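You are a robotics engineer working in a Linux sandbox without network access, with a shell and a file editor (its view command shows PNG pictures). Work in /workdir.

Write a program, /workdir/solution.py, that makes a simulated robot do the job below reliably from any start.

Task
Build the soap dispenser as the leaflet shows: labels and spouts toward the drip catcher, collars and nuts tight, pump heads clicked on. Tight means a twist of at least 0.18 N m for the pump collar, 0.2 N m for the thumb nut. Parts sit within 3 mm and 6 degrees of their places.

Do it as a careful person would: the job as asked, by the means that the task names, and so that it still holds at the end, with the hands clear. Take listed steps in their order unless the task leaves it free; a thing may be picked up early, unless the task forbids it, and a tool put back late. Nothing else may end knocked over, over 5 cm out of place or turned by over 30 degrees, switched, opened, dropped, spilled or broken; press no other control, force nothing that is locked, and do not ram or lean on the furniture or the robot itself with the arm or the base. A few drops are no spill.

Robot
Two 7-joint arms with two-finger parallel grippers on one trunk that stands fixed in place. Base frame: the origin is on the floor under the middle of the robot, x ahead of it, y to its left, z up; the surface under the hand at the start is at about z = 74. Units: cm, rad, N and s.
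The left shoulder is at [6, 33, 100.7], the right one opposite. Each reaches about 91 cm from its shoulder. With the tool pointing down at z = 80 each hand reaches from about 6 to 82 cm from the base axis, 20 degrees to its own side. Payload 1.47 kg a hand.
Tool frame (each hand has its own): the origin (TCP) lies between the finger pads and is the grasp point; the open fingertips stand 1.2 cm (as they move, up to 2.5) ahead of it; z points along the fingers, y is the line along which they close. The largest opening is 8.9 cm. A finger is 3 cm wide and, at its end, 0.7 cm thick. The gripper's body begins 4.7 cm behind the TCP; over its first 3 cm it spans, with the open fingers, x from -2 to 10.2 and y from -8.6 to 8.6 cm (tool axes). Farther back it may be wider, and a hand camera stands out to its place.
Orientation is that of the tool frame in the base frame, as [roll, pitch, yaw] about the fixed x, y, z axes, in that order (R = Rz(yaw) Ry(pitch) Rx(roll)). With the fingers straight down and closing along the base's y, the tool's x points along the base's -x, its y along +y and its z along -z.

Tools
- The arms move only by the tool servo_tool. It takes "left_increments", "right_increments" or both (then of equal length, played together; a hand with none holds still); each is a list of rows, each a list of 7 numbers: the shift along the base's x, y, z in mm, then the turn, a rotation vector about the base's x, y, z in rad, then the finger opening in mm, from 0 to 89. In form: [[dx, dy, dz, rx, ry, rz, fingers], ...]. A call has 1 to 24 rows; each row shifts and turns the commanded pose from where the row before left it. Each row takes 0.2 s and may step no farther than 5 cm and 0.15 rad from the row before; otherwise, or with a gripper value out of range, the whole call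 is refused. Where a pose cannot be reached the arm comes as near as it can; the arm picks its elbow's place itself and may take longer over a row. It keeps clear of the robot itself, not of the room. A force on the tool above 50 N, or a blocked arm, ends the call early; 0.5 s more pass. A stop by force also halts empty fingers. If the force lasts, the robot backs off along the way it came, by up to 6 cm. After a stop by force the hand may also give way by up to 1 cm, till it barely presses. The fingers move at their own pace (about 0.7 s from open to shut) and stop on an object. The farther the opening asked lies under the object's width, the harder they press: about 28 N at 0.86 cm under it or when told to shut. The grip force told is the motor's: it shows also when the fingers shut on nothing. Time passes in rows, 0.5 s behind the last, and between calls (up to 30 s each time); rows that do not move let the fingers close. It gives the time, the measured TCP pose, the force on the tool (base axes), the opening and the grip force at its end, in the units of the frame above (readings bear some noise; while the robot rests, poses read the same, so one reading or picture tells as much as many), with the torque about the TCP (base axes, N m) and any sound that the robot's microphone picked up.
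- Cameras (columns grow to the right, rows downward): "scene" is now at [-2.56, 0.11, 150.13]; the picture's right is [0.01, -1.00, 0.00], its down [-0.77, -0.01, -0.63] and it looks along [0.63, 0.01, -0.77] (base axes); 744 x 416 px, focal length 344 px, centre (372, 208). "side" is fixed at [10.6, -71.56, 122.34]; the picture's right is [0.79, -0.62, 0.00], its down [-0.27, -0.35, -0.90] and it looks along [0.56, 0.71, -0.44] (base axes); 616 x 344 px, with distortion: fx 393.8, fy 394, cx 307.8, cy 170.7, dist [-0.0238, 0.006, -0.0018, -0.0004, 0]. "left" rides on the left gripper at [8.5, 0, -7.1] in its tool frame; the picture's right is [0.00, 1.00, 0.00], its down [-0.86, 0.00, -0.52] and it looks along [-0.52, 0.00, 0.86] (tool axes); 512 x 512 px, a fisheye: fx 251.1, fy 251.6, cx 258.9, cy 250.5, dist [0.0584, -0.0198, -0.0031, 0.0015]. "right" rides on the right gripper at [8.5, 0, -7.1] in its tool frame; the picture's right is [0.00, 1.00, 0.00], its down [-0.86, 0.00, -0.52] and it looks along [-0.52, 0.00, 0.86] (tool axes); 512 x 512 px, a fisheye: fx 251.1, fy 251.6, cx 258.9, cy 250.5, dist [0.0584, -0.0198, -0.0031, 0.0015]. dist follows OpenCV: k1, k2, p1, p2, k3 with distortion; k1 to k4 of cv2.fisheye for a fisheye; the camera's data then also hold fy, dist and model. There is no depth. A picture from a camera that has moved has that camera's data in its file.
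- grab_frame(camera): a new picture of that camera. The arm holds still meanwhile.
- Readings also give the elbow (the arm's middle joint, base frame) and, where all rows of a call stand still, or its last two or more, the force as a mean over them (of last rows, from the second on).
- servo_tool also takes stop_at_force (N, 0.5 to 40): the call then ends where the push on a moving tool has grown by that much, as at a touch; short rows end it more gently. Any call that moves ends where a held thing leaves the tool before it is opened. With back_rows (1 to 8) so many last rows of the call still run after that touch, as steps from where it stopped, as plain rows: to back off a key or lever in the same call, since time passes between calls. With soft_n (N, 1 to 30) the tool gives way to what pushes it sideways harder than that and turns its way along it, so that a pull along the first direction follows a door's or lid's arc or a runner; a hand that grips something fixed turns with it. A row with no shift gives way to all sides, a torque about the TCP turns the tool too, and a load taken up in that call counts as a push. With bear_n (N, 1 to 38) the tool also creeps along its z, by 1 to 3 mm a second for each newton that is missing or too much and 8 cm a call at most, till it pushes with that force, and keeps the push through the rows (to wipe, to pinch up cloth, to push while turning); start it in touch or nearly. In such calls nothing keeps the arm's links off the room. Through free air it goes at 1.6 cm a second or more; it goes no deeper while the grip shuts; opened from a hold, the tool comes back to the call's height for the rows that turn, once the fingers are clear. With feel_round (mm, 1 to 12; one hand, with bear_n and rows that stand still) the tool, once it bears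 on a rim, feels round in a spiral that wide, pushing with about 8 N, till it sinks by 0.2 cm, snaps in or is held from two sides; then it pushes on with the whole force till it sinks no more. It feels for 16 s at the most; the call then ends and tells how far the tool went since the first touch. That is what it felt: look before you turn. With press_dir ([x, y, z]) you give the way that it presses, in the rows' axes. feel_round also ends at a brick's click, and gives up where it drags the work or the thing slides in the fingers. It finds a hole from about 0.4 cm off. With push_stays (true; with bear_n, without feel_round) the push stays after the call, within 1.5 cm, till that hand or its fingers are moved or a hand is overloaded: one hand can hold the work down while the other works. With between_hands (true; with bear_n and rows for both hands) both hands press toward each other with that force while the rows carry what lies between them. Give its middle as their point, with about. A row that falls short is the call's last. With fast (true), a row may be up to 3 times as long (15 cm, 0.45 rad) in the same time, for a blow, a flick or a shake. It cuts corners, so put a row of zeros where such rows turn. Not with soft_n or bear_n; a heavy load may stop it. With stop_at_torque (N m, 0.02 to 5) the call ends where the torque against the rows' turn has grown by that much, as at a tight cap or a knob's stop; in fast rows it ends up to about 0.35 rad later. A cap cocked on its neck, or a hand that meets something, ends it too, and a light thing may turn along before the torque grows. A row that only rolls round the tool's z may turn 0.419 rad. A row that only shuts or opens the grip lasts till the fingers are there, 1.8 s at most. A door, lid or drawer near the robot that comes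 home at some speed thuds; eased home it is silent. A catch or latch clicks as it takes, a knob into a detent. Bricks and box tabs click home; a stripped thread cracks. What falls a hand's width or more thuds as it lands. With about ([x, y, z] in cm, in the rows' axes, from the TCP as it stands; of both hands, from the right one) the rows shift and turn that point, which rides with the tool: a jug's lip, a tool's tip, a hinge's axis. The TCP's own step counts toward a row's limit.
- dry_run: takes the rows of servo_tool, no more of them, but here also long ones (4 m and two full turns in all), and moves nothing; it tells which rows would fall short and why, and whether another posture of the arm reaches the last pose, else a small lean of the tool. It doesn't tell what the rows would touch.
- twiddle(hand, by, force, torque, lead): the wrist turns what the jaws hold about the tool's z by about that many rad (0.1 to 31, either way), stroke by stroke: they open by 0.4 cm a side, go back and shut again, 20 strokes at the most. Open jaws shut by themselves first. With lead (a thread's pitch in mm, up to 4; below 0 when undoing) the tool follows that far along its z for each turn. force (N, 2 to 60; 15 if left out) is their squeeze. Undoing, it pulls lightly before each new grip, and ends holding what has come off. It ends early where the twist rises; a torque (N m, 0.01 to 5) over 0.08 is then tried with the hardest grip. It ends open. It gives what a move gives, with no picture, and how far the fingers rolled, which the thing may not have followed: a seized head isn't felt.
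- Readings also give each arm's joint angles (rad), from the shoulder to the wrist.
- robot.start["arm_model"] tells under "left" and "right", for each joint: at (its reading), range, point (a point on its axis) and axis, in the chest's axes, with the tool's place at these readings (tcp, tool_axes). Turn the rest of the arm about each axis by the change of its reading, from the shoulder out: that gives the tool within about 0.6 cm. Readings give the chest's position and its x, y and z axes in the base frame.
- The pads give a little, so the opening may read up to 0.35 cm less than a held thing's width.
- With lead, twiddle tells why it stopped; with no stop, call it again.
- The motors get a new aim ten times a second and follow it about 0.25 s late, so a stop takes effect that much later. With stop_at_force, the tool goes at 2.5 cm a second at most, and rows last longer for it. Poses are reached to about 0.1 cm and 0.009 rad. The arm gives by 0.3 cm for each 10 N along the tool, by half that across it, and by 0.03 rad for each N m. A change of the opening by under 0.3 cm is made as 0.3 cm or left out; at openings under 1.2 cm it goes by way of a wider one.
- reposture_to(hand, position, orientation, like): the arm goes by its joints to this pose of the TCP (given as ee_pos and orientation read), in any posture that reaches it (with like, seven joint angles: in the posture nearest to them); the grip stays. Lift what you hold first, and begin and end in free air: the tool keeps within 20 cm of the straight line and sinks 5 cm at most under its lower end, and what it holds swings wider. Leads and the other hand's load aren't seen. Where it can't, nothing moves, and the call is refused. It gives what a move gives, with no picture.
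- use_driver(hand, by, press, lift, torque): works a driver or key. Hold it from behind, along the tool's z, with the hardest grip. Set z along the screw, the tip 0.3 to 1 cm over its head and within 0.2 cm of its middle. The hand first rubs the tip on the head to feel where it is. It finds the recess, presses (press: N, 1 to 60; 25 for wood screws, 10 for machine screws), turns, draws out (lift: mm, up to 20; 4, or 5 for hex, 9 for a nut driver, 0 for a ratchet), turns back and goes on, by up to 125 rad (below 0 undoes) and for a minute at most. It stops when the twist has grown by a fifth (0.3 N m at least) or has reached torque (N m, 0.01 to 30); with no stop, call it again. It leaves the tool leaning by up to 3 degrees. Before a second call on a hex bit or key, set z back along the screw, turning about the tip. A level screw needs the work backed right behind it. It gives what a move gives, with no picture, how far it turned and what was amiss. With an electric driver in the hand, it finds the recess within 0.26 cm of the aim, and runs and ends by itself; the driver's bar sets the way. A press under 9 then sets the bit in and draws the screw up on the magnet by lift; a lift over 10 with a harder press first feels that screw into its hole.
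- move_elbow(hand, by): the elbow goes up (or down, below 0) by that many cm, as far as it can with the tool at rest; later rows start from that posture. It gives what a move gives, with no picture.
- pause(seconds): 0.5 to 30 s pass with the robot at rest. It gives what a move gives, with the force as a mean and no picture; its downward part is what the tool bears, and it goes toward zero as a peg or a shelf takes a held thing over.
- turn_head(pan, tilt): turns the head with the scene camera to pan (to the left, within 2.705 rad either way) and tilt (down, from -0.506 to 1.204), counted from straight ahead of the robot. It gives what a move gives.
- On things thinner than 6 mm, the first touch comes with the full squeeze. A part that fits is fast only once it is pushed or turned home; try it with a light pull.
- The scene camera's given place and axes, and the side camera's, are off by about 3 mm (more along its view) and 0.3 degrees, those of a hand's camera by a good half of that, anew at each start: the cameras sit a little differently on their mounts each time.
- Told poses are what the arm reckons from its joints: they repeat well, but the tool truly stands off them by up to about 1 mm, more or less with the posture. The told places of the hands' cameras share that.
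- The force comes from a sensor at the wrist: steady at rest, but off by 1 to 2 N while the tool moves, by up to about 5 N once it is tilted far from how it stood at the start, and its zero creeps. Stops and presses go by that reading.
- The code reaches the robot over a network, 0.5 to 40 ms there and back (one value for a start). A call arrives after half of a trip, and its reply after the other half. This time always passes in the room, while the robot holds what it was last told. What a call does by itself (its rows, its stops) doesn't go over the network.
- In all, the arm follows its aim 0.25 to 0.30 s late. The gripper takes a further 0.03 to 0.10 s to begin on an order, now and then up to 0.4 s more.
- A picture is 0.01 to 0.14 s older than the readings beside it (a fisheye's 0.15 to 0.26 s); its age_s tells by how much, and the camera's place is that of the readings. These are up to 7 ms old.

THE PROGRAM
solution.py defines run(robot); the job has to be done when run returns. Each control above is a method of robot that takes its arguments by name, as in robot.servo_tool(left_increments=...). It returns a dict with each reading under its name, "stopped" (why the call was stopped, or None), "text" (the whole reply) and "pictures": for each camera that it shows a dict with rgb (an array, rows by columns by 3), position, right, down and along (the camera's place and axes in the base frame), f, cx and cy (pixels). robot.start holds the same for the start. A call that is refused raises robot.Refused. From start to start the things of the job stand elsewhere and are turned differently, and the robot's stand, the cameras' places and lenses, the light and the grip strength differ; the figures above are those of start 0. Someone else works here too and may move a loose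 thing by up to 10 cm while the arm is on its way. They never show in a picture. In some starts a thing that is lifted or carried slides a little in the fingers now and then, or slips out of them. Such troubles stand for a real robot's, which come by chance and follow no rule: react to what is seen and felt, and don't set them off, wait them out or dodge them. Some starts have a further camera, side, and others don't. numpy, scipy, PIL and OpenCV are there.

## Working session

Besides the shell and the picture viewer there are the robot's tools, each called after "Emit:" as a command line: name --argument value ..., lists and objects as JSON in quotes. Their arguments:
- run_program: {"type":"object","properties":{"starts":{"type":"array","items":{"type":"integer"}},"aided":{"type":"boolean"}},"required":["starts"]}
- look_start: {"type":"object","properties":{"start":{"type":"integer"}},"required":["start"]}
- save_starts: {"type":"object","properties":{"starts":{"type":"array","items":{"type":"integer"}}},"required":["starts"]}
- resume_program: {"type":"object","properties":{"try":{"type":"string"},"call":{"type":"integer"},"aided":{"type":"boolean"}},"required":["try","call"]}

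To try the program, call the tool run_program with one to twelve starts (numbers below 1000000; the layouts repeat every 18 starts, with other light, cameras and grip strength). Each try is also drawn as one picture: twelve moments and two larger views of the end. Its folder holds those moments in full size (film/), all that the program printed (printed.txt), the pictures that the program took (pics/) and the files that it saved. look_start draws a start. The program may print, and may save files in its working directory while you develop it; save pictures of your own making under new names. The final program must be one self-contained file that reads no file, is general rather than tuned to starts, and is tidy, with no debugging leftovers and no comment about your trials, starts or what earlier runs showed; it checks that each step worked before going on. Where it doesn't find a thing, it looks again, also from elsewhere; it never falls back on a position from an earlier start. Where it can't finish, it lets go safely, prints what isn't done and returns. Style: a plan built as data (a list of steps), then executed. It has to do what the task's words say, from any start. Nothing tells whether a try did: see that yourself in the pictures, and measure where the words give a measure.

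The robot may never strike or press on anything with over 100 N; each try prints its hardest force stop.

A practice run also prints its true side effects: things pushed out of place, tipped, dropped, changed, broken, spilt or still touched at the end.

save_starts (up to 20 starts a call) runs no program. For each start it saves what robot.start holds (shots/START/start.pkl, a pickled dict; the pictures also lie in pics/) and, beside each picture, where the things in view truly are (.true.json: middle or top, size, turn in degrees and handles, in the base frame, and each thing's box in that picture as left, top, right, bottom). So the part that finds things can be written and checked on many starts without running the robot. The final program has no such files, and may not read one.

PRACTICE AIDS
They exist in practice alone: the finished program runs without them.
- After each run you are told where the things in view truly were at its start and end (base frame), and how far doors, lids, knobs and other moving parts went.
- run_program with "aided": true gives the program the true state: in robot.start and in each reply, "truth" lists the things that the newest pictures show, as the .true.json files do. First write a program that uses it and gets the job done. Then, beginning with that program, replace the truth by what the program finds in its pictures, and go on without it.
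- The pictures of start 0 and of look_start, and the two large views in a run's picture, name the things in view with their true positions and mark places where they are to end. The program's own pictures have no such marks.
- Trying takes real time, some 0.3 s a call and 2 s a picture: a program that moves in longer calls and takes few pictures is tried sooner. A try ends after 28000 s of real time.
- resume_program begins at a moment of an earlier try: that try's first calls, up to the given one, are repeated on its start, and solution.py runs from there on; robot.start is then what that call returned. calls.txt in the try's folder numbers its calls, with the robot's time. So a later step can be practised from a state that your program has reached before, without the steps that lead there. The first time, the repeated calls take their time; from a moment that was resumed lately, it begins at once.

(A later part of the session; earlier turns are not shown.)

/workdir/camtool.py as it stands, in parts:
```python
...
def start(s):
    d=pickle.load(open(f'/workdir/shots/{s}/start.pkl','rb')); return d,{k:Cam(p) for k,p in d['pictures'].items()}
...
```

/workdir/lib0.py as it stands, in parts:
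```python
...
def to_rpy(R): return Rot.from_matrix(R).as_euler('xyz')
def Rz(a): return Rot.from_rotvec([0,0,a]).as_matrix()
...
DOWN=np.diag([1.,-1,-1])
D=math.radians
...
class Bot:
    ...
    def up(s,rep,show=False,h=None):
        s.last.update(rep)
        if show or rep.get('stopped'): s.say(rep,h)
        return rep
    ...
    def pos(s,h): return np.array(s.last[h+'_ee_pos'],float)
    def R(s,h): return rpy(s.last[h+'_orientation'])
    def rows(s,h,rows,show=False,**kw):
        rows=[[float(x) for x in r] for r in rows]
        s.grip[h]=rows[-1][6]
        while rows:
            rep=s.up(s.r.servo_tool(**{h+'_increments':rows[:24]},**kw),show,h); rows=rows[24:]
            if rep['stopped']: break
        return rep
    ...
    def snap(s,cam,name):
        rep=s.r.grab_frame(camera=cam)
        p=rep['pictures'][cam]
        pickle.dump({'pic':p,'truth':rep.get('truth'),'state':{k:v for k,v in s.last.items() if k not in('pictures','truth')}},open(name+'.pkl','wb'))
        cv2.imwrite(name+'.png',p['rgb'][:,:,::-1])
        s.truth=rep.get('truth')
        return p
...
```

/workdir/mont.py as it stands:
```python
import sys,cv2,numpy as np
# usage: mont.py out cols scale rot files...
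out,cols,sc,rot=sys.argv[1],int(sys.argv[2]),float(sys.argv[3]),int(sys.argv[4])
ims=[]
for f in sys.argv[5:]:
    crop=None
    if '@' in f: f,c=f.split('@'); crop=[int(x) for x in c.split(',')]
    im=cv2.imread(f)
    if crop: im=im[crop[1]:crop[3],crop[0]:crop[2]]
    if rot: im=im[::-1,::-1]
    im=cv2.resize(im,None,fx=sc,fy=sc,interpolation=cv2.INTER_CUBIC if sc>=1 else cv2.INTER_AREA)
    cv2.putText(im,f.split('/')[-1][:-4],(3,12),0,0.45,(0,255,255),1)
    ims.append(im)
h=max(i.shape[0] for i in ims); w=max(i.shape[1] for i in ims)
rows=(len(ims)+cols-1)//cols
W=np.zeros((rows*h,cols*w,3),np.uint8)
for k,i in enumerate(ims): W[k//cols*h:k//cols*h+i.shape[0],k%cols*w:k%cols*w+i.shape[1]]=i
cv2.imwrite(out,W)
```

View /workdir/v/a.png

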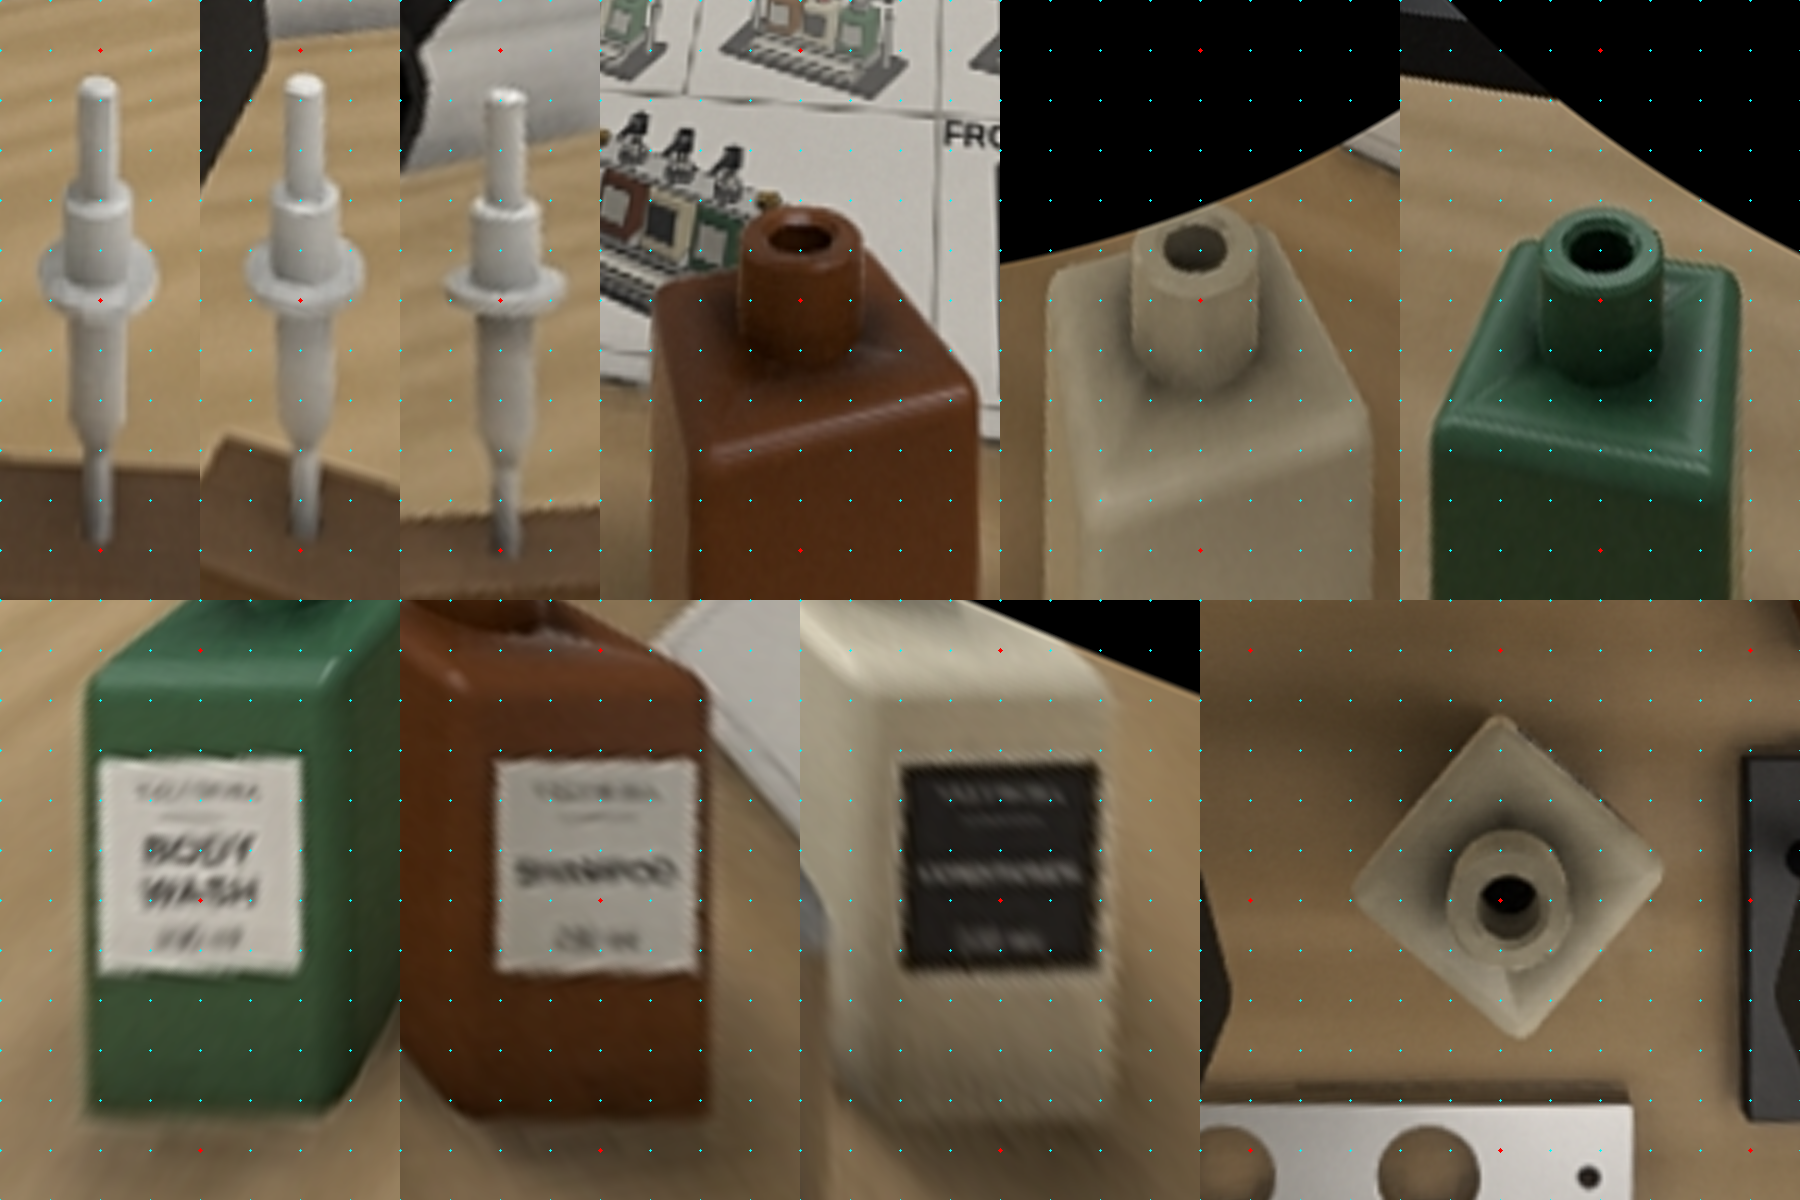

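```bash
cd /workdir; cat >> lib0.py <<'E'

SH={'left':np.array([6,33,100.7]),'right':np.array([6,-33,100.7])}
def margin(h,p,R):
    z=R[:,2]; d=np.array(p)-24.68*z-SH[h]; a=d@z; r=np.linalg.norm(d-a*z)
    return 64.89-math.hypot(a,r-7.6)
def tip(w): return 1.2+math.sqrt(5.5**2-(w/2-.9)**2)-4.204
def lean_R(yaw,lean=(0,0)):
    return Rot.from_rotvec([lean[1],-lean[0],0]).as_matrix()@Rz(yaw)@DOWN
def tilted(yaw,tilt): return (D(yaw),D(tilt)*np.array([math.cos(D(yaw)),math.sin(D(yaw))]))
def split(R):
    z=R[:,2]; a=math.acos(max(-1,min(1,-z[2]))); n=math.hypot(z[0],z[1])+1e-12; lean=a*z[:2]/n
    F=Rot.from_rotvec([lean[1],-lean[0],0]).as_matrix().T@R
    return math.atan2(F[1,0],F[0,0]),lean
def attitude(b,h):
    yaw,lean=split(b.R(h)); d=b.pos(h)-SH[h]
    guess=math.atan2(d[1],d[0])+(1 if h=='left' else -1)*b.last[h+'_joint angles'][6]
    return yaw+2*math.pi*round((guess-yaw)/(2*math.pi)),lean
def go(b,h,*way,g=None,still=0,step=4.0,show=True,**kw):
    p=b.pos(h); yaw,lean=attitude(b,h); rows=[]; R=lean_R(yaw,lean)
    if g is not None: b.grip[h]=g
    for w in way:
        q=np.array(w[0],float); y2,l2=w[1] if len(w)>1 else (yaw,lean)
        m=margin(h,q,lean_R(y2,l2))
        if m<1: print('margin',q,round(m,2))
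        n=max(1,math.ceil(max(np.linalg.norm(q-p)/step,math.hypot(y2-yaw,np.linalg.norm(l2-lean))/0.14)))
        for i in range(1,n+1):
            R2=lean_R(yaw+(y2-yaw)*i/n,lean+(l2-lean)*i/n)
            rows.append([*((q-p)*10/n),*Rot.from_matrix(R2@R.T).as_rotvec(),b.grip[h]]); R=R2
        p,yaw,lean=q,y2,l2
    rows+=[[0]*6+[b.grip[h]]]*still
    return b.rows(h,rows,show,**kw)
def grip(b,h,g): return b.rows(h,[[0]*6+[g]]*2,True)
def tr(b,name,cam='scene'):
    rep=b.r.grab_frame(camera=cam); T=[t for t in rep['truth'] if name in t['name']]
    for t in T: print('   TRUE',{k:v for k,v in t.items() if k!='size'})
    return T
E
cat lib0.py > solution.py; cat >> solution.py <<'E'
def run(robot):
    b=Bot(robot); L,R='left','right'
    go(b,R,([45,-10,100],tilted(90,0)),g=40)
    go(b,L,([45,12,100],tilted(-180,0)))
    print(b.last['left_elbow'])
    go(b,L,([45,6,95],tilted(-270,0)))
    print(b.last['left_elbow'])
    go(b,L,([45,6,97],tilted(-270,-40)),still=3)
    b.snap(L,'f0')
    go(b,R,([45,-10,100],tilted(0,0)),still=3)
    b.snap(L,'f1')
    go(b,R,([40,-35,100],tilted(0,0)))
    go(b,L,([45,20,100],tilted(-180,0)),([45,20,100],tilted(0,0)))
    print(b.last['left_elbow'])
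    b.up(robot.move_elbow(hand=L,by=15),True,L); print(b.last['left_elbow'])
    # catcher by its wall
    a=D(-63); c=np.array([43.5,22.2]); n=np.array([math.sin(a),-math.cos(a)])
    w=c+1.88*n
    go(b,L,([*w,82],tilted(-63,0)),g=25,still=3); print(b.last['left_elbow'])
    b.snap(L,'c0')
    go(b,L,([*w,74.6+2.5],),still=1)
    grip(b,L,0)
    go(b,L,([*w,88],),still=3); b.snap(L,'c1'); tr(b,'drip',L)
    go(b,L,([70-6.1-1.88,0,88],tilted(-90,0)),([70-6.1-1.88,0,79.5],),still=3); b.snap(L,'c2'); tr(b,'drip',L)
    go(b,L,([70-6.1-1.88,0,77],),stop_at_force=5); tr(b,'drip',L)
    grip(b,L,20)
    go(b,L,([70-6.1-1.88,0,90],),still=3); b.snap(L,'c3'); tr(b,'drip',L)
E
```

```text
(no output)
```

Emit:
run_program --starts '[0]' --aided true

```text
start 0: the program ran to its end; ended at 40 s after 27 calls; force stops 0; side effects: none; picture: runs/004_start0/film.png
truly, at the start (base frame, cm): shampoo bottle middle [80.2, 10.4, 79.5], turned 24.0 degrees; pump tube middle [76.1, -29.1, 81.3], turned 56.0 degrees; conditioner bottle middle [71.3, 22.7, 79.5], turned 49.0 degrees; pump tube middle [73.0, -33.7, 81.3], turned 56.0 degrees; body wash bottle middle [47.8, -1.3, 79.5], turned 4.0 degrees; pump tube middle [69.9, -38.2, 81.3], turned 56.0 degrees; lock bar middle [59.1, 32.4, 74.4], turned -90.0 degrees; drip catcher middle [43.5, 22.2, 74.8], turned -63.0 degrees; pump collar middle [58.3, -21.5, 75.2], turned 92.0 degrees; pump head middle [49.3, -21.9, 75.4], turned -88.0 degrees; pump collar middle [58.6, -27.9, 75.2], turned 92.0 degrees; pump head middle [49.6, -28.3, 75.4], turned -88.0 degrees; pump collar middle [58.8, -34.3, 75.2], turned 92.0 degrees; pump head middle [49.8, -34.7, 75.4], turned -88.0 degrees; thumb nut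 middle [58.0, -40.0, 75.1], turned 92.0 degrees; thumb nut middle [50.0, -40.4, 75.1], turned 92.0 degrees
truly, at the end (base frame, cm): shampoo bottle middle [80.2, 10.4, 79.5], turned 24.0 degrees; pump tube middle [76.1, -29.1, 81.3], turned 56.0 degrees; conditioner bottle middle [71.3, 22.7, 79.5], turned 49.0 degrees; pump tube middle [73.0, -33.7, 81.3], turned 56.0 degrees; body wash bottle middle [47.8, -1.3, 79.5], turned 4.0 degrees; pump tube middle [69.9, -38.2, 81.3], turned 56.0 degrees; lock bar middle [59.1, 32.4, 74.4], turned -90.0 degrees; drip catcher middle [63.9, 0.0, 76.0], turned -90.0 degrees; pump collar middle [58.3, -21.5, 75.2], turned 92.0 degrees; pump head middle [49.3, -21.9, 75.4], turned -88.0 degrees; pump collar middle [58.6, -27.9, 75.2], turned 92.0 degrees; pump head middle [49.6, -28.3, 75.4], turned -88.0 degrees; pump collar middle [58.8, -34.3, 75.2], turned 92.0 degrees; pump head middle [49.8, -34.7, 75.4], turned -88.0 degrees; thumb nut middle [58.0, -40.0, 75.1], turned 92.0 degrees; thumb nut middle [50.0, -40.4, 75.1], turned 92.0 degrees
-0.08, 0.0] | grip_width: 0.31 | grip_force: 25.5 | joint angles: [1.97, -0.829, -1.714, 2.487, -1.15, 0.93, 0.017] | left joints allow a turn about the tool's z of: [3.142, -3.665]
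clock: 31.9 | ee_pos: [41.72, 21.3, 87.92] | orientation: [3.14, 0.004, -1.101] | ft_force: [-0.4, -0.1, -0.4] | mean force: [-0.59, 0.24, 0.11] | torque: [0.0, -0.06, 0.0] | grip_width: 0.28 | grip_force: 25.1 | joint angles: [1.747, -0.838, -1.307, 2.438, -0.888, 1.18, -0.098] | left joints allow a turn about the tool's z of: [3.142, -3.665]
   TRUE {'name': 'drip catcher', 'centre': [43.3, 22.1, 85.4], 'yaw': -63.0, 'tilt': 5, 'foot_top_z': [84.5, 86.4]}
clock: 35.4 | ee_pos: [62.04, 0.04, 79.5] | orientation: [3.14, 0.0, -1.564] | ft_force: [-0.3, 0.0, -0.1] | mean force: [0.0, 0.0, -0.43] | torque: [0.0, -0.04, 0.0] | grip_width: 0.28 | grip_force: 24.6 | joint angles: [3.019, -1.176, -2.011, 1.297, -1.051, 1.293, -0.553] | left joints allow a turn about the tool's z of: [2.443, -3.665]
   TRUE {'name': 'drip catcher', 'centre': [63.8, 0.0, 77.0], 'yaw': -90.0, 'tilt': 5, 'foot_top_z': [76.0, 78.1]}
clock: 36.9 | ee_pos: [62.12, -0.04, 78.55] | orientation: [-3.141, 0.002, -1.566] | ft_force: [0.0, 0.6, 0.1] | torque: [-0.06, -0.07, -0.01] | grip_width: 0.31 | grip_force: 24.9 | joint angles: [3.025, -1.192, -2.019, 1.293, -1.063, 1.283, -0.552] | left joints allow a turn about the tool's z of: [2.443, -3.491] | stopped in row 1 (left hand): the force on the tool changed by as much as was asked; the commanded pose now lies on the row's line, as far along as the tool got
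   TRUE {'name': 'drip catcher', 'centre': [63.9, -0.1, 76.1], 'yaw': -90.0, 'tilt': 4, 'foot_top_z': [75.2, 77.1]}
clock: 38.0 | ee_pos: [62.08, 0.08, 78.57] | orientation: [-3.141, 0.002, -1.566] | ft_force: [-0.1, 0.2, 0.2] | mean force: [-0.03, 0.13, 0.15] | torque: [-0.03, -0.02, -0.01] | grip_width: 2.01 | grip_force: 0.2 | joint angles: [3.021, -1.19, -2.018, 1.3, -1.065, 1.281, -0.55] | left joints allow a turn about the tool's z of: [2.443, -3.491]
clock: 39.8 | ee_pos: [61.98, -0.02, 89.92] | orientation: [3.14, -0.007, -1.565] | ft_force: [0.0, 0.2, 0.1] | mean force: [-0.25, 0.3, 0.33] | torque: [-0.04, 0.0, 0.0] | grip_width: 2.01 | grip_force: 0.0 | joint angles: [3.025, -1.059, -1.913, 1.203, -0.967, 1.47, -0.599] | left joints allow a turn about the tool's z of: [2.443, -3.665]
   TRUE {'name': 'drip catcher', 'centre': [63.9, 0.0, 76.0], 'yaw': -90.0, 'tilt': 0, 'foot_top_z': [75.2, 76.8]}
```

```bash
cd /workdir; cat > pr.sh <<'E'
#!/bin/bash
# compact print of the newest (or given) run
d=${1:-$(ls -d runs/* | tail -1)}
sed -e 's/[a-z]* joints allow a turn about the tool.s z of/roll/' -e 's/| orientation: /o/; s/| ee_pos: /p/; s/| ft_force: /F/; s/| mean force: /Fm/; s/| torque: /T/; s/| grip_width: /w /; s/| grip_force: /g /; s/| joint angles: /q/; s/, /,/g; s/clock: //' $d/printed.txt
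E
chmod +x pr.sh; ./pr.sh; cd $(ls -d runs/* | tail -1); python3 ../../mont.py ../../v/a.png 3 1.1 0 f?.png c?.png
```

```text
3.0 p[45.13,-9.96,99.99] o[3.14,0.004,1.572] F[-0.2,0.1,0.1] T[-0.01,-0.03,0.0] w 3.97 g 0.1 q[1.187,-0.089,-0.63,2.026,-0.061,1.189,-0.99] | roll: [4.014,-2.094]
4.2 p[44.99,11.99,99.93] o[-3.142,-0.002,-3.142] F[0.2,-0.2,-0.6] T[0.03,0.01,0.01] w 8.87 g 0.1 q[0.625,-0.108,-0.126,2.065,-0.012,1.185,-2.637] | roll: [0.349,-5.76]
[8.03,32.3,130.38]
8.9 p[45.01,6.53,95.53] o[-3.138,0.002,1.726] F[-0.3,0.1,0.7] T[-0.01,-0.03,-0.01] w 8.87 g 0.0 q[2.744,-1.73,-0.937,1.923,-1.501,2.217,-3.061] | left hand out of reach,approached as far as the arm can: row 12 (row 12: joint 7 at its end (1 is at the shoulder); short by 0.6 cm and 0.122 rad) | roll: [0.0,-6.109]
[34.81,40.5,99.1]
9.7 p[45.0,6.53,95.54] o[-3.138,0.016,1.726] F[0.2,-0.1,0.3] T[0.0,0.03,-0.01] w 8.87 g 0.1 q[2.803,-1.822,-0.855,1.932,-1.576,2.306,-3.06] | left hand out of reach,approached as far as the arm can: row 1 (row 1: joint 7 at its end (1 is at the shoulder); short by 0.3 cm and 0.105 rad) | roll: [0.0,-6.109]
13.3 p[44.93,-9.97,100.01] o[3.141,-0.002,-0.007] F[0.1,0.0,0.0] Fm[0.02,0.06,0.05] T[0.0,0.01,0.0] w 3.97 g 0.0 q[1.051,-0.091,-0.499,2.033,-0.049,1.185,0.579] | roll: [2.443,-3.665]
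15.4 p[39.99,-35.02,99.98] o[-3.138,-0.003,0.002] F[-0.3,0.1,-0.1] T[-0.02,-0.05,0.0] w 3.97 g 0.0 q[0.845,-0.658,-0.728,2.368,-0.431,1.316,0.342] | roll: [3.142,-4.189]
20.8 p[44.99,20.03,99.95] o[-3.138,0.003,-1.367] F[0.3,0.0,0.1] T[-0.01,0.03,-0.01] w 8.87 g 0.2 q[2.22,-1.447,-0.986,2.053,-1.162,2.016,-0.106] | roll: [2.967,-3.84]
23.4 p[44.95,20.03,99.96] o[-3.137,0.002,0.0] F[-0.6,-0.5,-0.1] T[0.08,-0.09,0.01] w 8.87 g 0.1 q[2.108,-1.271,-1.065,2.066,-1.047,1.847,1.183] | roll: [4.363,-2.443]
[23.89,54.01,111.79]
24.8 p[44.96,19.95,100.01] o[-3.136,0.002,-0.004] F[-0.1,-0.1,0.2] T[0.01,-0.01,0.0] w 8.87 g 0.0 q[1.676,-0.604,-1.108,2.14,-0.552,1.344,0.785]
[12.2,47.1,126.19]
27.6 p[41.82,21.37,81.91] o[3.139,0.004,-1.101] F[0.1,-0.3,0.1] Fm[0.16,-0.36,-0.21] T[0.05,0.0,-0.01] w 2.48 g 0.1 q[1.85,-0.819,-1.52,2.484,-1.019,1.03,-0.047] | roll: [3.142,-3.665]
[16.9,51.87,120.9]
28.8 p[41.86,21.35,77.12] o[3.139,0.004,-1.101] F[0.4,-0.2,0.2] T[0.03,0.05,0.0] w 2.48 g 0.0 q[1.972,-0.831,-1.717,2.485,-1.15,0.93,0.016] | roll: [3.142,-3.665]
30.2 p[41.9,21.36,77.23] o[-3.14,0.003,-1.101] F[0.4,0.0,2.6] Fm[0.28,0.05,1.65] T[0.06,-0.08,0.0] w 0.31 g 25.5 q[1.97,-0.829,-1.714,2.487,-1.15,0.93,0.017] | roll: [3.142,-3.665]
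31.9 p[41.72,21.3,87.92] o[3.14,0.004,-1.101] F[-0.4,-0.1,-0.4] Fm[-0.59,0.24,0.11] T[0.0,-0.06,0.0] w 0.28 g 25.1 q[1.747,-0.838,-1.307,2.438,-0.888,1.18,-0.098] | roll: [3.142,-3.665]
   TRUE {'name': 'drip catcher','centre': [43.3,22.1,85.4],'yaw': -63.0,'tilt': 5,'foot_top_z': [84.5,86.4]}
35.4 p[62.04,0.04,79.5] o[3.14,0.0,-1.564] F[-0.3,0.0,-0.1] Fm[0.0,0.0,-0.43] T[0.0,-0.04,0.0] w 0.28 g 24.6 q[3.019,-1.176,-2.011,1.297,-1.051,1.293,-0.553] | roll: [2.443,-3.665]
   TRUE {'name': 'drip catcher','centre': [63.8,0.0,77.0],'yaw': -90.0,'tilt': 5,'foot_top_z': [76.0,78.1]}
36.9 p[62.12,-0.04,78.55] o[-3.141,0.002,-1.566] F[0.0,0.6,0.1] T[-0.06,-0.07,-0.01] w 0.31 g 24.9 q[3.025,-1.192,-2.019,1.293,-1.063,1.283,-0.552] | roll: [2.443,-3.491] | stopped in row 1 (left hand): the force on the tool changed by as much as was asked; the commanded pose now lies on the row's line,as far along as the tool got
   TRUE {'name': 'drip catcher','centre': [63.9,-0.1,76.1],'yaw': -90.0,'tilt': 4,'foot_top_z': [75.2,77.1]}
38.0 p[62.08,0.08,78.57] o[-3.141,0.002,-1.566] F[-0.1,0.2,0.2] Fm[-0.03,0.13,0.15] T[-0.03,-0.02,-0.01] w 2.01 g 0.2 q[3.021,-1.19,-2.018,1.3,-1.065,1.281,-0.55] | roll: [2.443,-3.491]
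39.8 p[61.98,-0.02,89.92] o[3.14,-0.007,-1.565] F[0.0,0.2,0.1] Fm[-0.25,0.3,0.33] T[-0.04,0.0,0.0] w 2.01 g 0.0 q[3.025,-1.059,-1.913,1.203,-0.967,1.47,-0.599] | roll: [2.443,-3.665]
   TRUE {'name': 'drip catcher','centre': [63.9,0.0,76.0],'yaw': -90.0,'tilt': 0,'foot_top_z': [75.2,76.8]}
```

View /workdir/v/a.png

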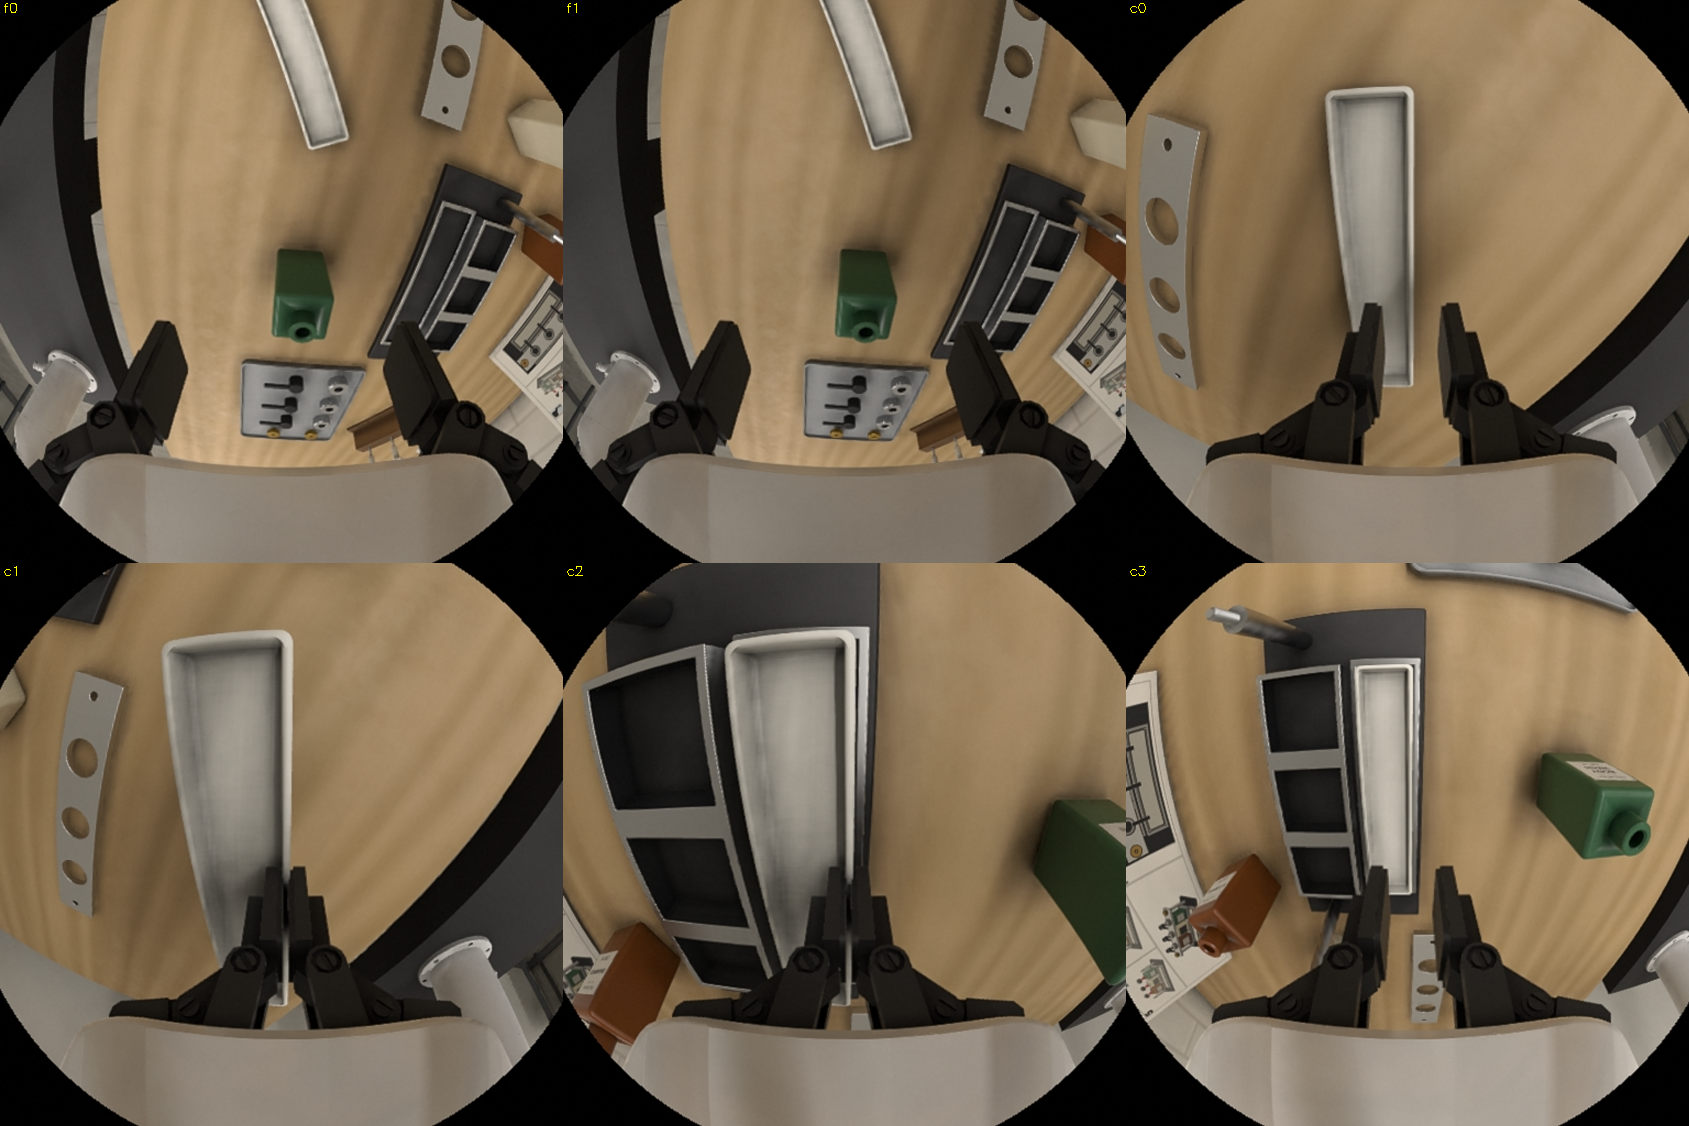

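```bash
cd /workdir; cat >> lib0.py <<'E'
from scipy.optimize import least_squares
def fk(m,q):
    R=np.eye(3);t=np.zeros(3);pts=[]
    for i in range(7):
        p=np.array(m['point'][i]);a=np.array(m['axis'][i]);a=a/np.linalg.norm(a)
        pts.append(R@p+t)
        Ri=Rot.from_rotvec(a*(q[i]-m['at'][i])).as_matrix()
        t=R@(p-Ri@p)+t;R=R@Ri
    c=np.array([0,0,100.7])
    return R@np.array(m['tcp'])+t+c,R@np.array(m['tool_axes']).T,np.array(pts)+c
def swivel(h,pts):
    u=pts[4]-pts[0]; u/=np.linalg.norm(u); e=pts[3]-pts[0]
    up=np.array([0,0,1.])-u[2]*u; up/=np.linalg.norm(up); out=np.cross(up,u)*(1 if h=='left' else -1)
    return math.atan2(e@out,e@up)
def ik(m,h,p,R,sw=0.5):
    def res(q):
        a,B,pts=fk(m,q)
        return np.r_[a-p,20*Rot.from_matrix(B@R.T).as_rotvec(),10*(swivel(h,pts)-sw)]
    lo,hi=np.array(m['range']).T; lo=lo.copy(); lo[1]=0.05; lo[3]=0.45
    r=least_squares(res,[-0.5,0.6,0.8,1.6,0,1.1,0],bounds=(lo,hi))
    return r.x,r.cost
def home(b,h,p,att,sw=0.5):
    R=lean_R(*att); q,c=ik(b.r.start['arm_model'][h],h,np.array(p,float),R,sw); print('ik',q,c)
    return b.up(b.r.reposture_to(hand=h,position=[float(x) for x in p],orientation=to_rpy(R).tolist(),like=q.tolist()),True,h)
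def _say(s,rep,h):
    o='left' if h=='right' else 'right'
    sw=swivel(h,fk(s.r.start['arm_model'][h],s.last[h+'_joint angles'])[2])
    print(' | '.join(l.replace(h+'_','') for l in rep['text'].split('\n') if not l.startswith((o,'chest','head',h+'_elbow',h+' joints allow'))),f'sw {math.degrees(sw):.0f}')
Bot.say=_say
def az(h,p): return math.degrees(math.atan2(p[1]-SH[h][1],p[0]-SH[h][0]))
E
cat lib0.py > solution.py; cat >> solution.py <<'E'
def run(robot):
    b=Bot(robot); L,R='left','right'
    home(b,R,[45,-40,104],tilted(0,20))
    home(b,L,[48,30,104],tilted(0,20))
    a=D(-63); c=np.array([43.5,22.2]); n=np.array([math.sin(a),-math.cos(a)])
    w=c+1.88*n
    go(b,L,([*w,82],tilted(-63,0)),([*w,74.5+2.5],),g=25,still=1)
    grip(b,L,0)
    go(b,L,([*w,90],),([70-6.1-1.88,0,90],tilted(-90,0)),([70-6.1-1.88,0,79.5],),still=1); tr(b,'drip',L)
    go(b,L,([70-6.1-1.88,0,77],),stop_at_force=5)
    grip(b,L,20)
    go(b,L,([70-6.1-1.88,0,92],))
    def tcp(xy,z,yaw,tilt,w=2.5):
        Rm=lean_R(*tilted(yaw,tilt)); s=-0.75*min(1,tilt/25)
        return np.array([*xy,z])-Rm@np.array([s,0,tip(w)])
    def pick(h,xy,yaw,tilt,name):
        p=tcp(xy,83.5+0.7*math.sin(D(tilt)),yaw,tilt)
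        go(b,h,([*b.pos(h)[:2],92],),(p+[0,0,6],tilted(yaw,tilt)),(p,),g=50,still=1)
        grip(b,h,0); tr(b,name,h); return p
    def put(h,xy,yaw,tilt,name,z=1.2,high=5):
        p=tcp(xy,83.5+0.7*math.sin(D(tilt)),yaw,tilt)+[0,0,z]
        go(b,h,(b.pos(h)+[0,0,high],),(np.r_[p[:2],b.pos(h)[2]+high],tilted(yaw,tilt)),(p+[0,0,2.6],),still=3); b.snap(h,name[:4]+str(int(b.last['clock']))); tr(b,name,h)
        go(b,h,(p-[0,0,0.5],),stop_at_force=6)
        grip(b,h,50); go(b,h,(b.pos(h)+[0,0,6],),still=3); tr(b,name,h)
    # green: label from 4-90 to 180
    pick(L,(47.8,-1.3),40,0,'body')
    put(L,(52,-12),-54,0,'body',0,3)
    pick(L,(71.3,22.7),-30,8,'cond')
    put(L,(55,20),-30,8,'cond',0,3)
    pick(L,(55,20),80,0,'cond')
    put(L,(55,20),-59,0,'cond',0,2)
    pick(L,(55,20),-25,20,'cond')
    put(L,(70,0),-25,20,'cond',1.2,13)
    pick(L,(80.2,10.4),-17,35,'sham')
    put(L,(55,22),-17,35,'sham',0,14)
    pick(L,(55,22),60,0,'sham')
    put(L,(70,7),-54,0,'sham',1.2,4)
    go(b,L,([48,35,104],tilted(0,20)))
    pick(R,(52,-12),20,15,'body')
    put(R,(70,-7),20,15,'body',1.2,4)
E

```

```text
(no output)
```

Emit:
run_program --starts '[0]' --aided true

```text
start 0: the program ran to its end; ended at 117 s after 80 calls; force stops 1, the hardest at 50 N; side effects: none; picture: runs/005_start0/film.png
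truly, at the start (base frame, cm): shampoo bottle middle [80.2, 10.4, 79.5], turned 24.0 degrees; pump tube middle [76.1, -29.1, 81.3], turned 56.0 degrees; conditioner bottle middle [71.3, 22.7, 79.5], turned 49.0 degrees; pump tube middle [73.0, -33.7, 81.3], turned 56.0 degrees; body wash bottle middle [47.8, -1.3, 79.5], turned 4.0 degrees; pump tube middle [69.9, -38.2, 81.3], turned 56.0 degrees; lock bar middle [59.1, 32.4, 74.4], turned -90.0 degrees; drip catcher middle [43.5, 22.2, 74.8], turned -63.0 degrees; pump collar middle [58.3, -21.5, 75.2], turned 92.0 degrees; pump head middle [49.3, -21.9, 75.4], turned -88.0 degrees; pump collar middle [58.6, -27.9, 75.2], turned 92.0 degrees; pump head middle [49.6, -28.3, 75.4], turned -88.0 degrees; pump collar middle [58.8, -34.3, 75.2], turned 92.0 degrees; pump head middle [49.8, -34.7, 75.4], turned -88.0 degrees; thumb nut middle [58.0, -40.0, 75.1], turned 92.0 degrees; thumb nut middle [50.0, -40.4, 75.1], turned 92.0 degrees
truly, at the end (base frame, cm): shampoo bottle middle [52.1, 20.6, 79.5], turned -12.0 degrees; pump tube middle [76.1, -29.1, 81.3], turned 56.0 degrees; conditioner bottle middle [69.9, 0.2, 82.7], turned 61.0 degrees; pump tube middle [73.0, -33.7, 81.3], turned 56.0 degrees; body wash bottle middle [70.0, -6.9, 80.7], turned -89.0 degrees; pump tube middle [69.9, -38.2, 81.3], turned 56.0 degrees; lock bar middle [59.2, 32.2, 74.4], turned -88.0 degrees; drip catcher middle [63.8, -0.1, 76.0], turned -90.0 degrees; pump collar middle [58.3, -21.5, 75.2], turned 92.0 degrees; pump head middle [49.3, -21.9, 75.4], turned -88.0 degrees; pump collar middle [58.6, -27.9, 75.2], turned 92.0 degrees; pump head middle [49.6, -28.3, 75.4], turned -88.0 degrees; pump collar middle [58.8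, -34.3, 75.2], turned 92.0 degrees; pump head middle [49.8, -34.7, 75.4], turned -88.0 degrees; thumb nut middle [58.0, -40.0, 75.1], turned 92.0 degrees; thumb nut middle [50.0, -40.4, 75.1], turned 92.0 degrees
.272, 2.332, -0.763, 1.114, 0.534] | stops so far: 1, the hardest at 50 N sw 46
clock: 108.2 | ee_pos: [51.77, -12.07, 86.23] | orientation: [3.136, -0.262, 0.349] | ft_force: [0.0, 0.1, 0.5] | torque: [-0.02, 0.02, -0.01] | grip_width: 4.99 | grip_force: 0.1 | joint angles: [-2.004, -0.15, 2.443, 2.321, 0.147, 0.449, -0.014] | stops so far: 1, the hardest at 50 N sw -6
clock: 109.6 | ee_pos: [51.79, -12.07, 86.18] | orientation: [3.138, -0.263, 0.347] | ft_force: [-0.2, -0.3, 0.4] | mean force: [0.12, -0.13, 0.48] | torque: [-0.02, -0.01, -0.01] | grip_width: 2.48 | grip_force: 28.1 | joint angles: [-2.004, -0.152, 2.443, 2.323, 0.15, 0.443, -0.017] | stops so far: 1, the hardest at 50 N sw -6
   TRUE {'name': 'body wash bottle', 'centre': [52.0, -12.0, 79.5], 'yaw': -89.0, 'tilt': 0, 'foot_top_z': [74.0, 85.0]}
clock: 112.2 | ee_pos: [69.77, -7.04, 89.95] | orientation: [-3.14, -0.265, 0.349] | ft_force: [0.2, 0.0, -2.3] | mean force: [0.22, 0.12, -2.4] | torque: [0.0, 0.05, 0.0] | grip_width: 2.48 | grip_force: 27.7 | joint angles: [-2.351, -0.695, 2.594, 1.436, 0.442, 0.859, -0.206] | stops so far: 1, the hardest at 50 N sw -20
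   TRUE {'name': 'body wash bottle', 'centre': [70.0, -6.9, 83.3], 'yaw': -89.0, 'tilt': 0, 'foot_top_z': [77.8, 88.8]}
clock: 114.4 | ee_pos: [69.85, -7.08, 87.37] | orientation: [-3.14, -0.258, 0.349] | ft_force: [0.2, -0.1, -1.7] | torque: [-0.05, -0.05, 0.0] | grip_width: 2.48 | grip_force: 28.3 | joint angles: [-2.351, -0.733, 2.595, 1.449, 0.473, 0.82, -0.225] | stops so far: 1, the hardest at 50 N | stopped in row 1 (right hand): the force on the tool changed by as much as was asked; the commanded pose now lies on the row's line, as far along as the tool got sw -21
clock: 115.8 | ee_pos: [69.85, -7.07, 87.37] | orientation: [-3.14, -0.258, 0.349] | ft_force: [0.2, -0.1, 0.2] | mean force: [0.15, -0.03, 0.0] | torque: [0.01, 0.04, 0.0] | grip_width: 4.96 | grip_force: 0.1 | joint angles: [-2.351, -0.735, 2.595, 1.449, 0.473, 0.82, -0.225] | stops so far: 1, the hardest at 50 N sw -21
clock: 117.4 | ee_pos: [69.79, -7.03, 93.37] | orientation: [-3.14, -0.258, 0.349] | ft_force: [0.2, 0.4, 0.3] | mean force: [0.09, 0.02, 0.37] | torque: [-0.05, 0.04, -0.02] | grip_width: 4.96 | grip_force: 0.2 | joint angles: [-2.327, -0.677, 2.536, 1.377, 0.447, 0.953, -0.201] | stops so far: 1, the hardest at 50 N sw -22
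   TRUE {'name': 'body wash bottle', 'centre': [70.0, -6.9, 80.7], 'yaw': -89.0, 'tilt': 0, 'foot_top_z': [75.2, 86.2]}
```

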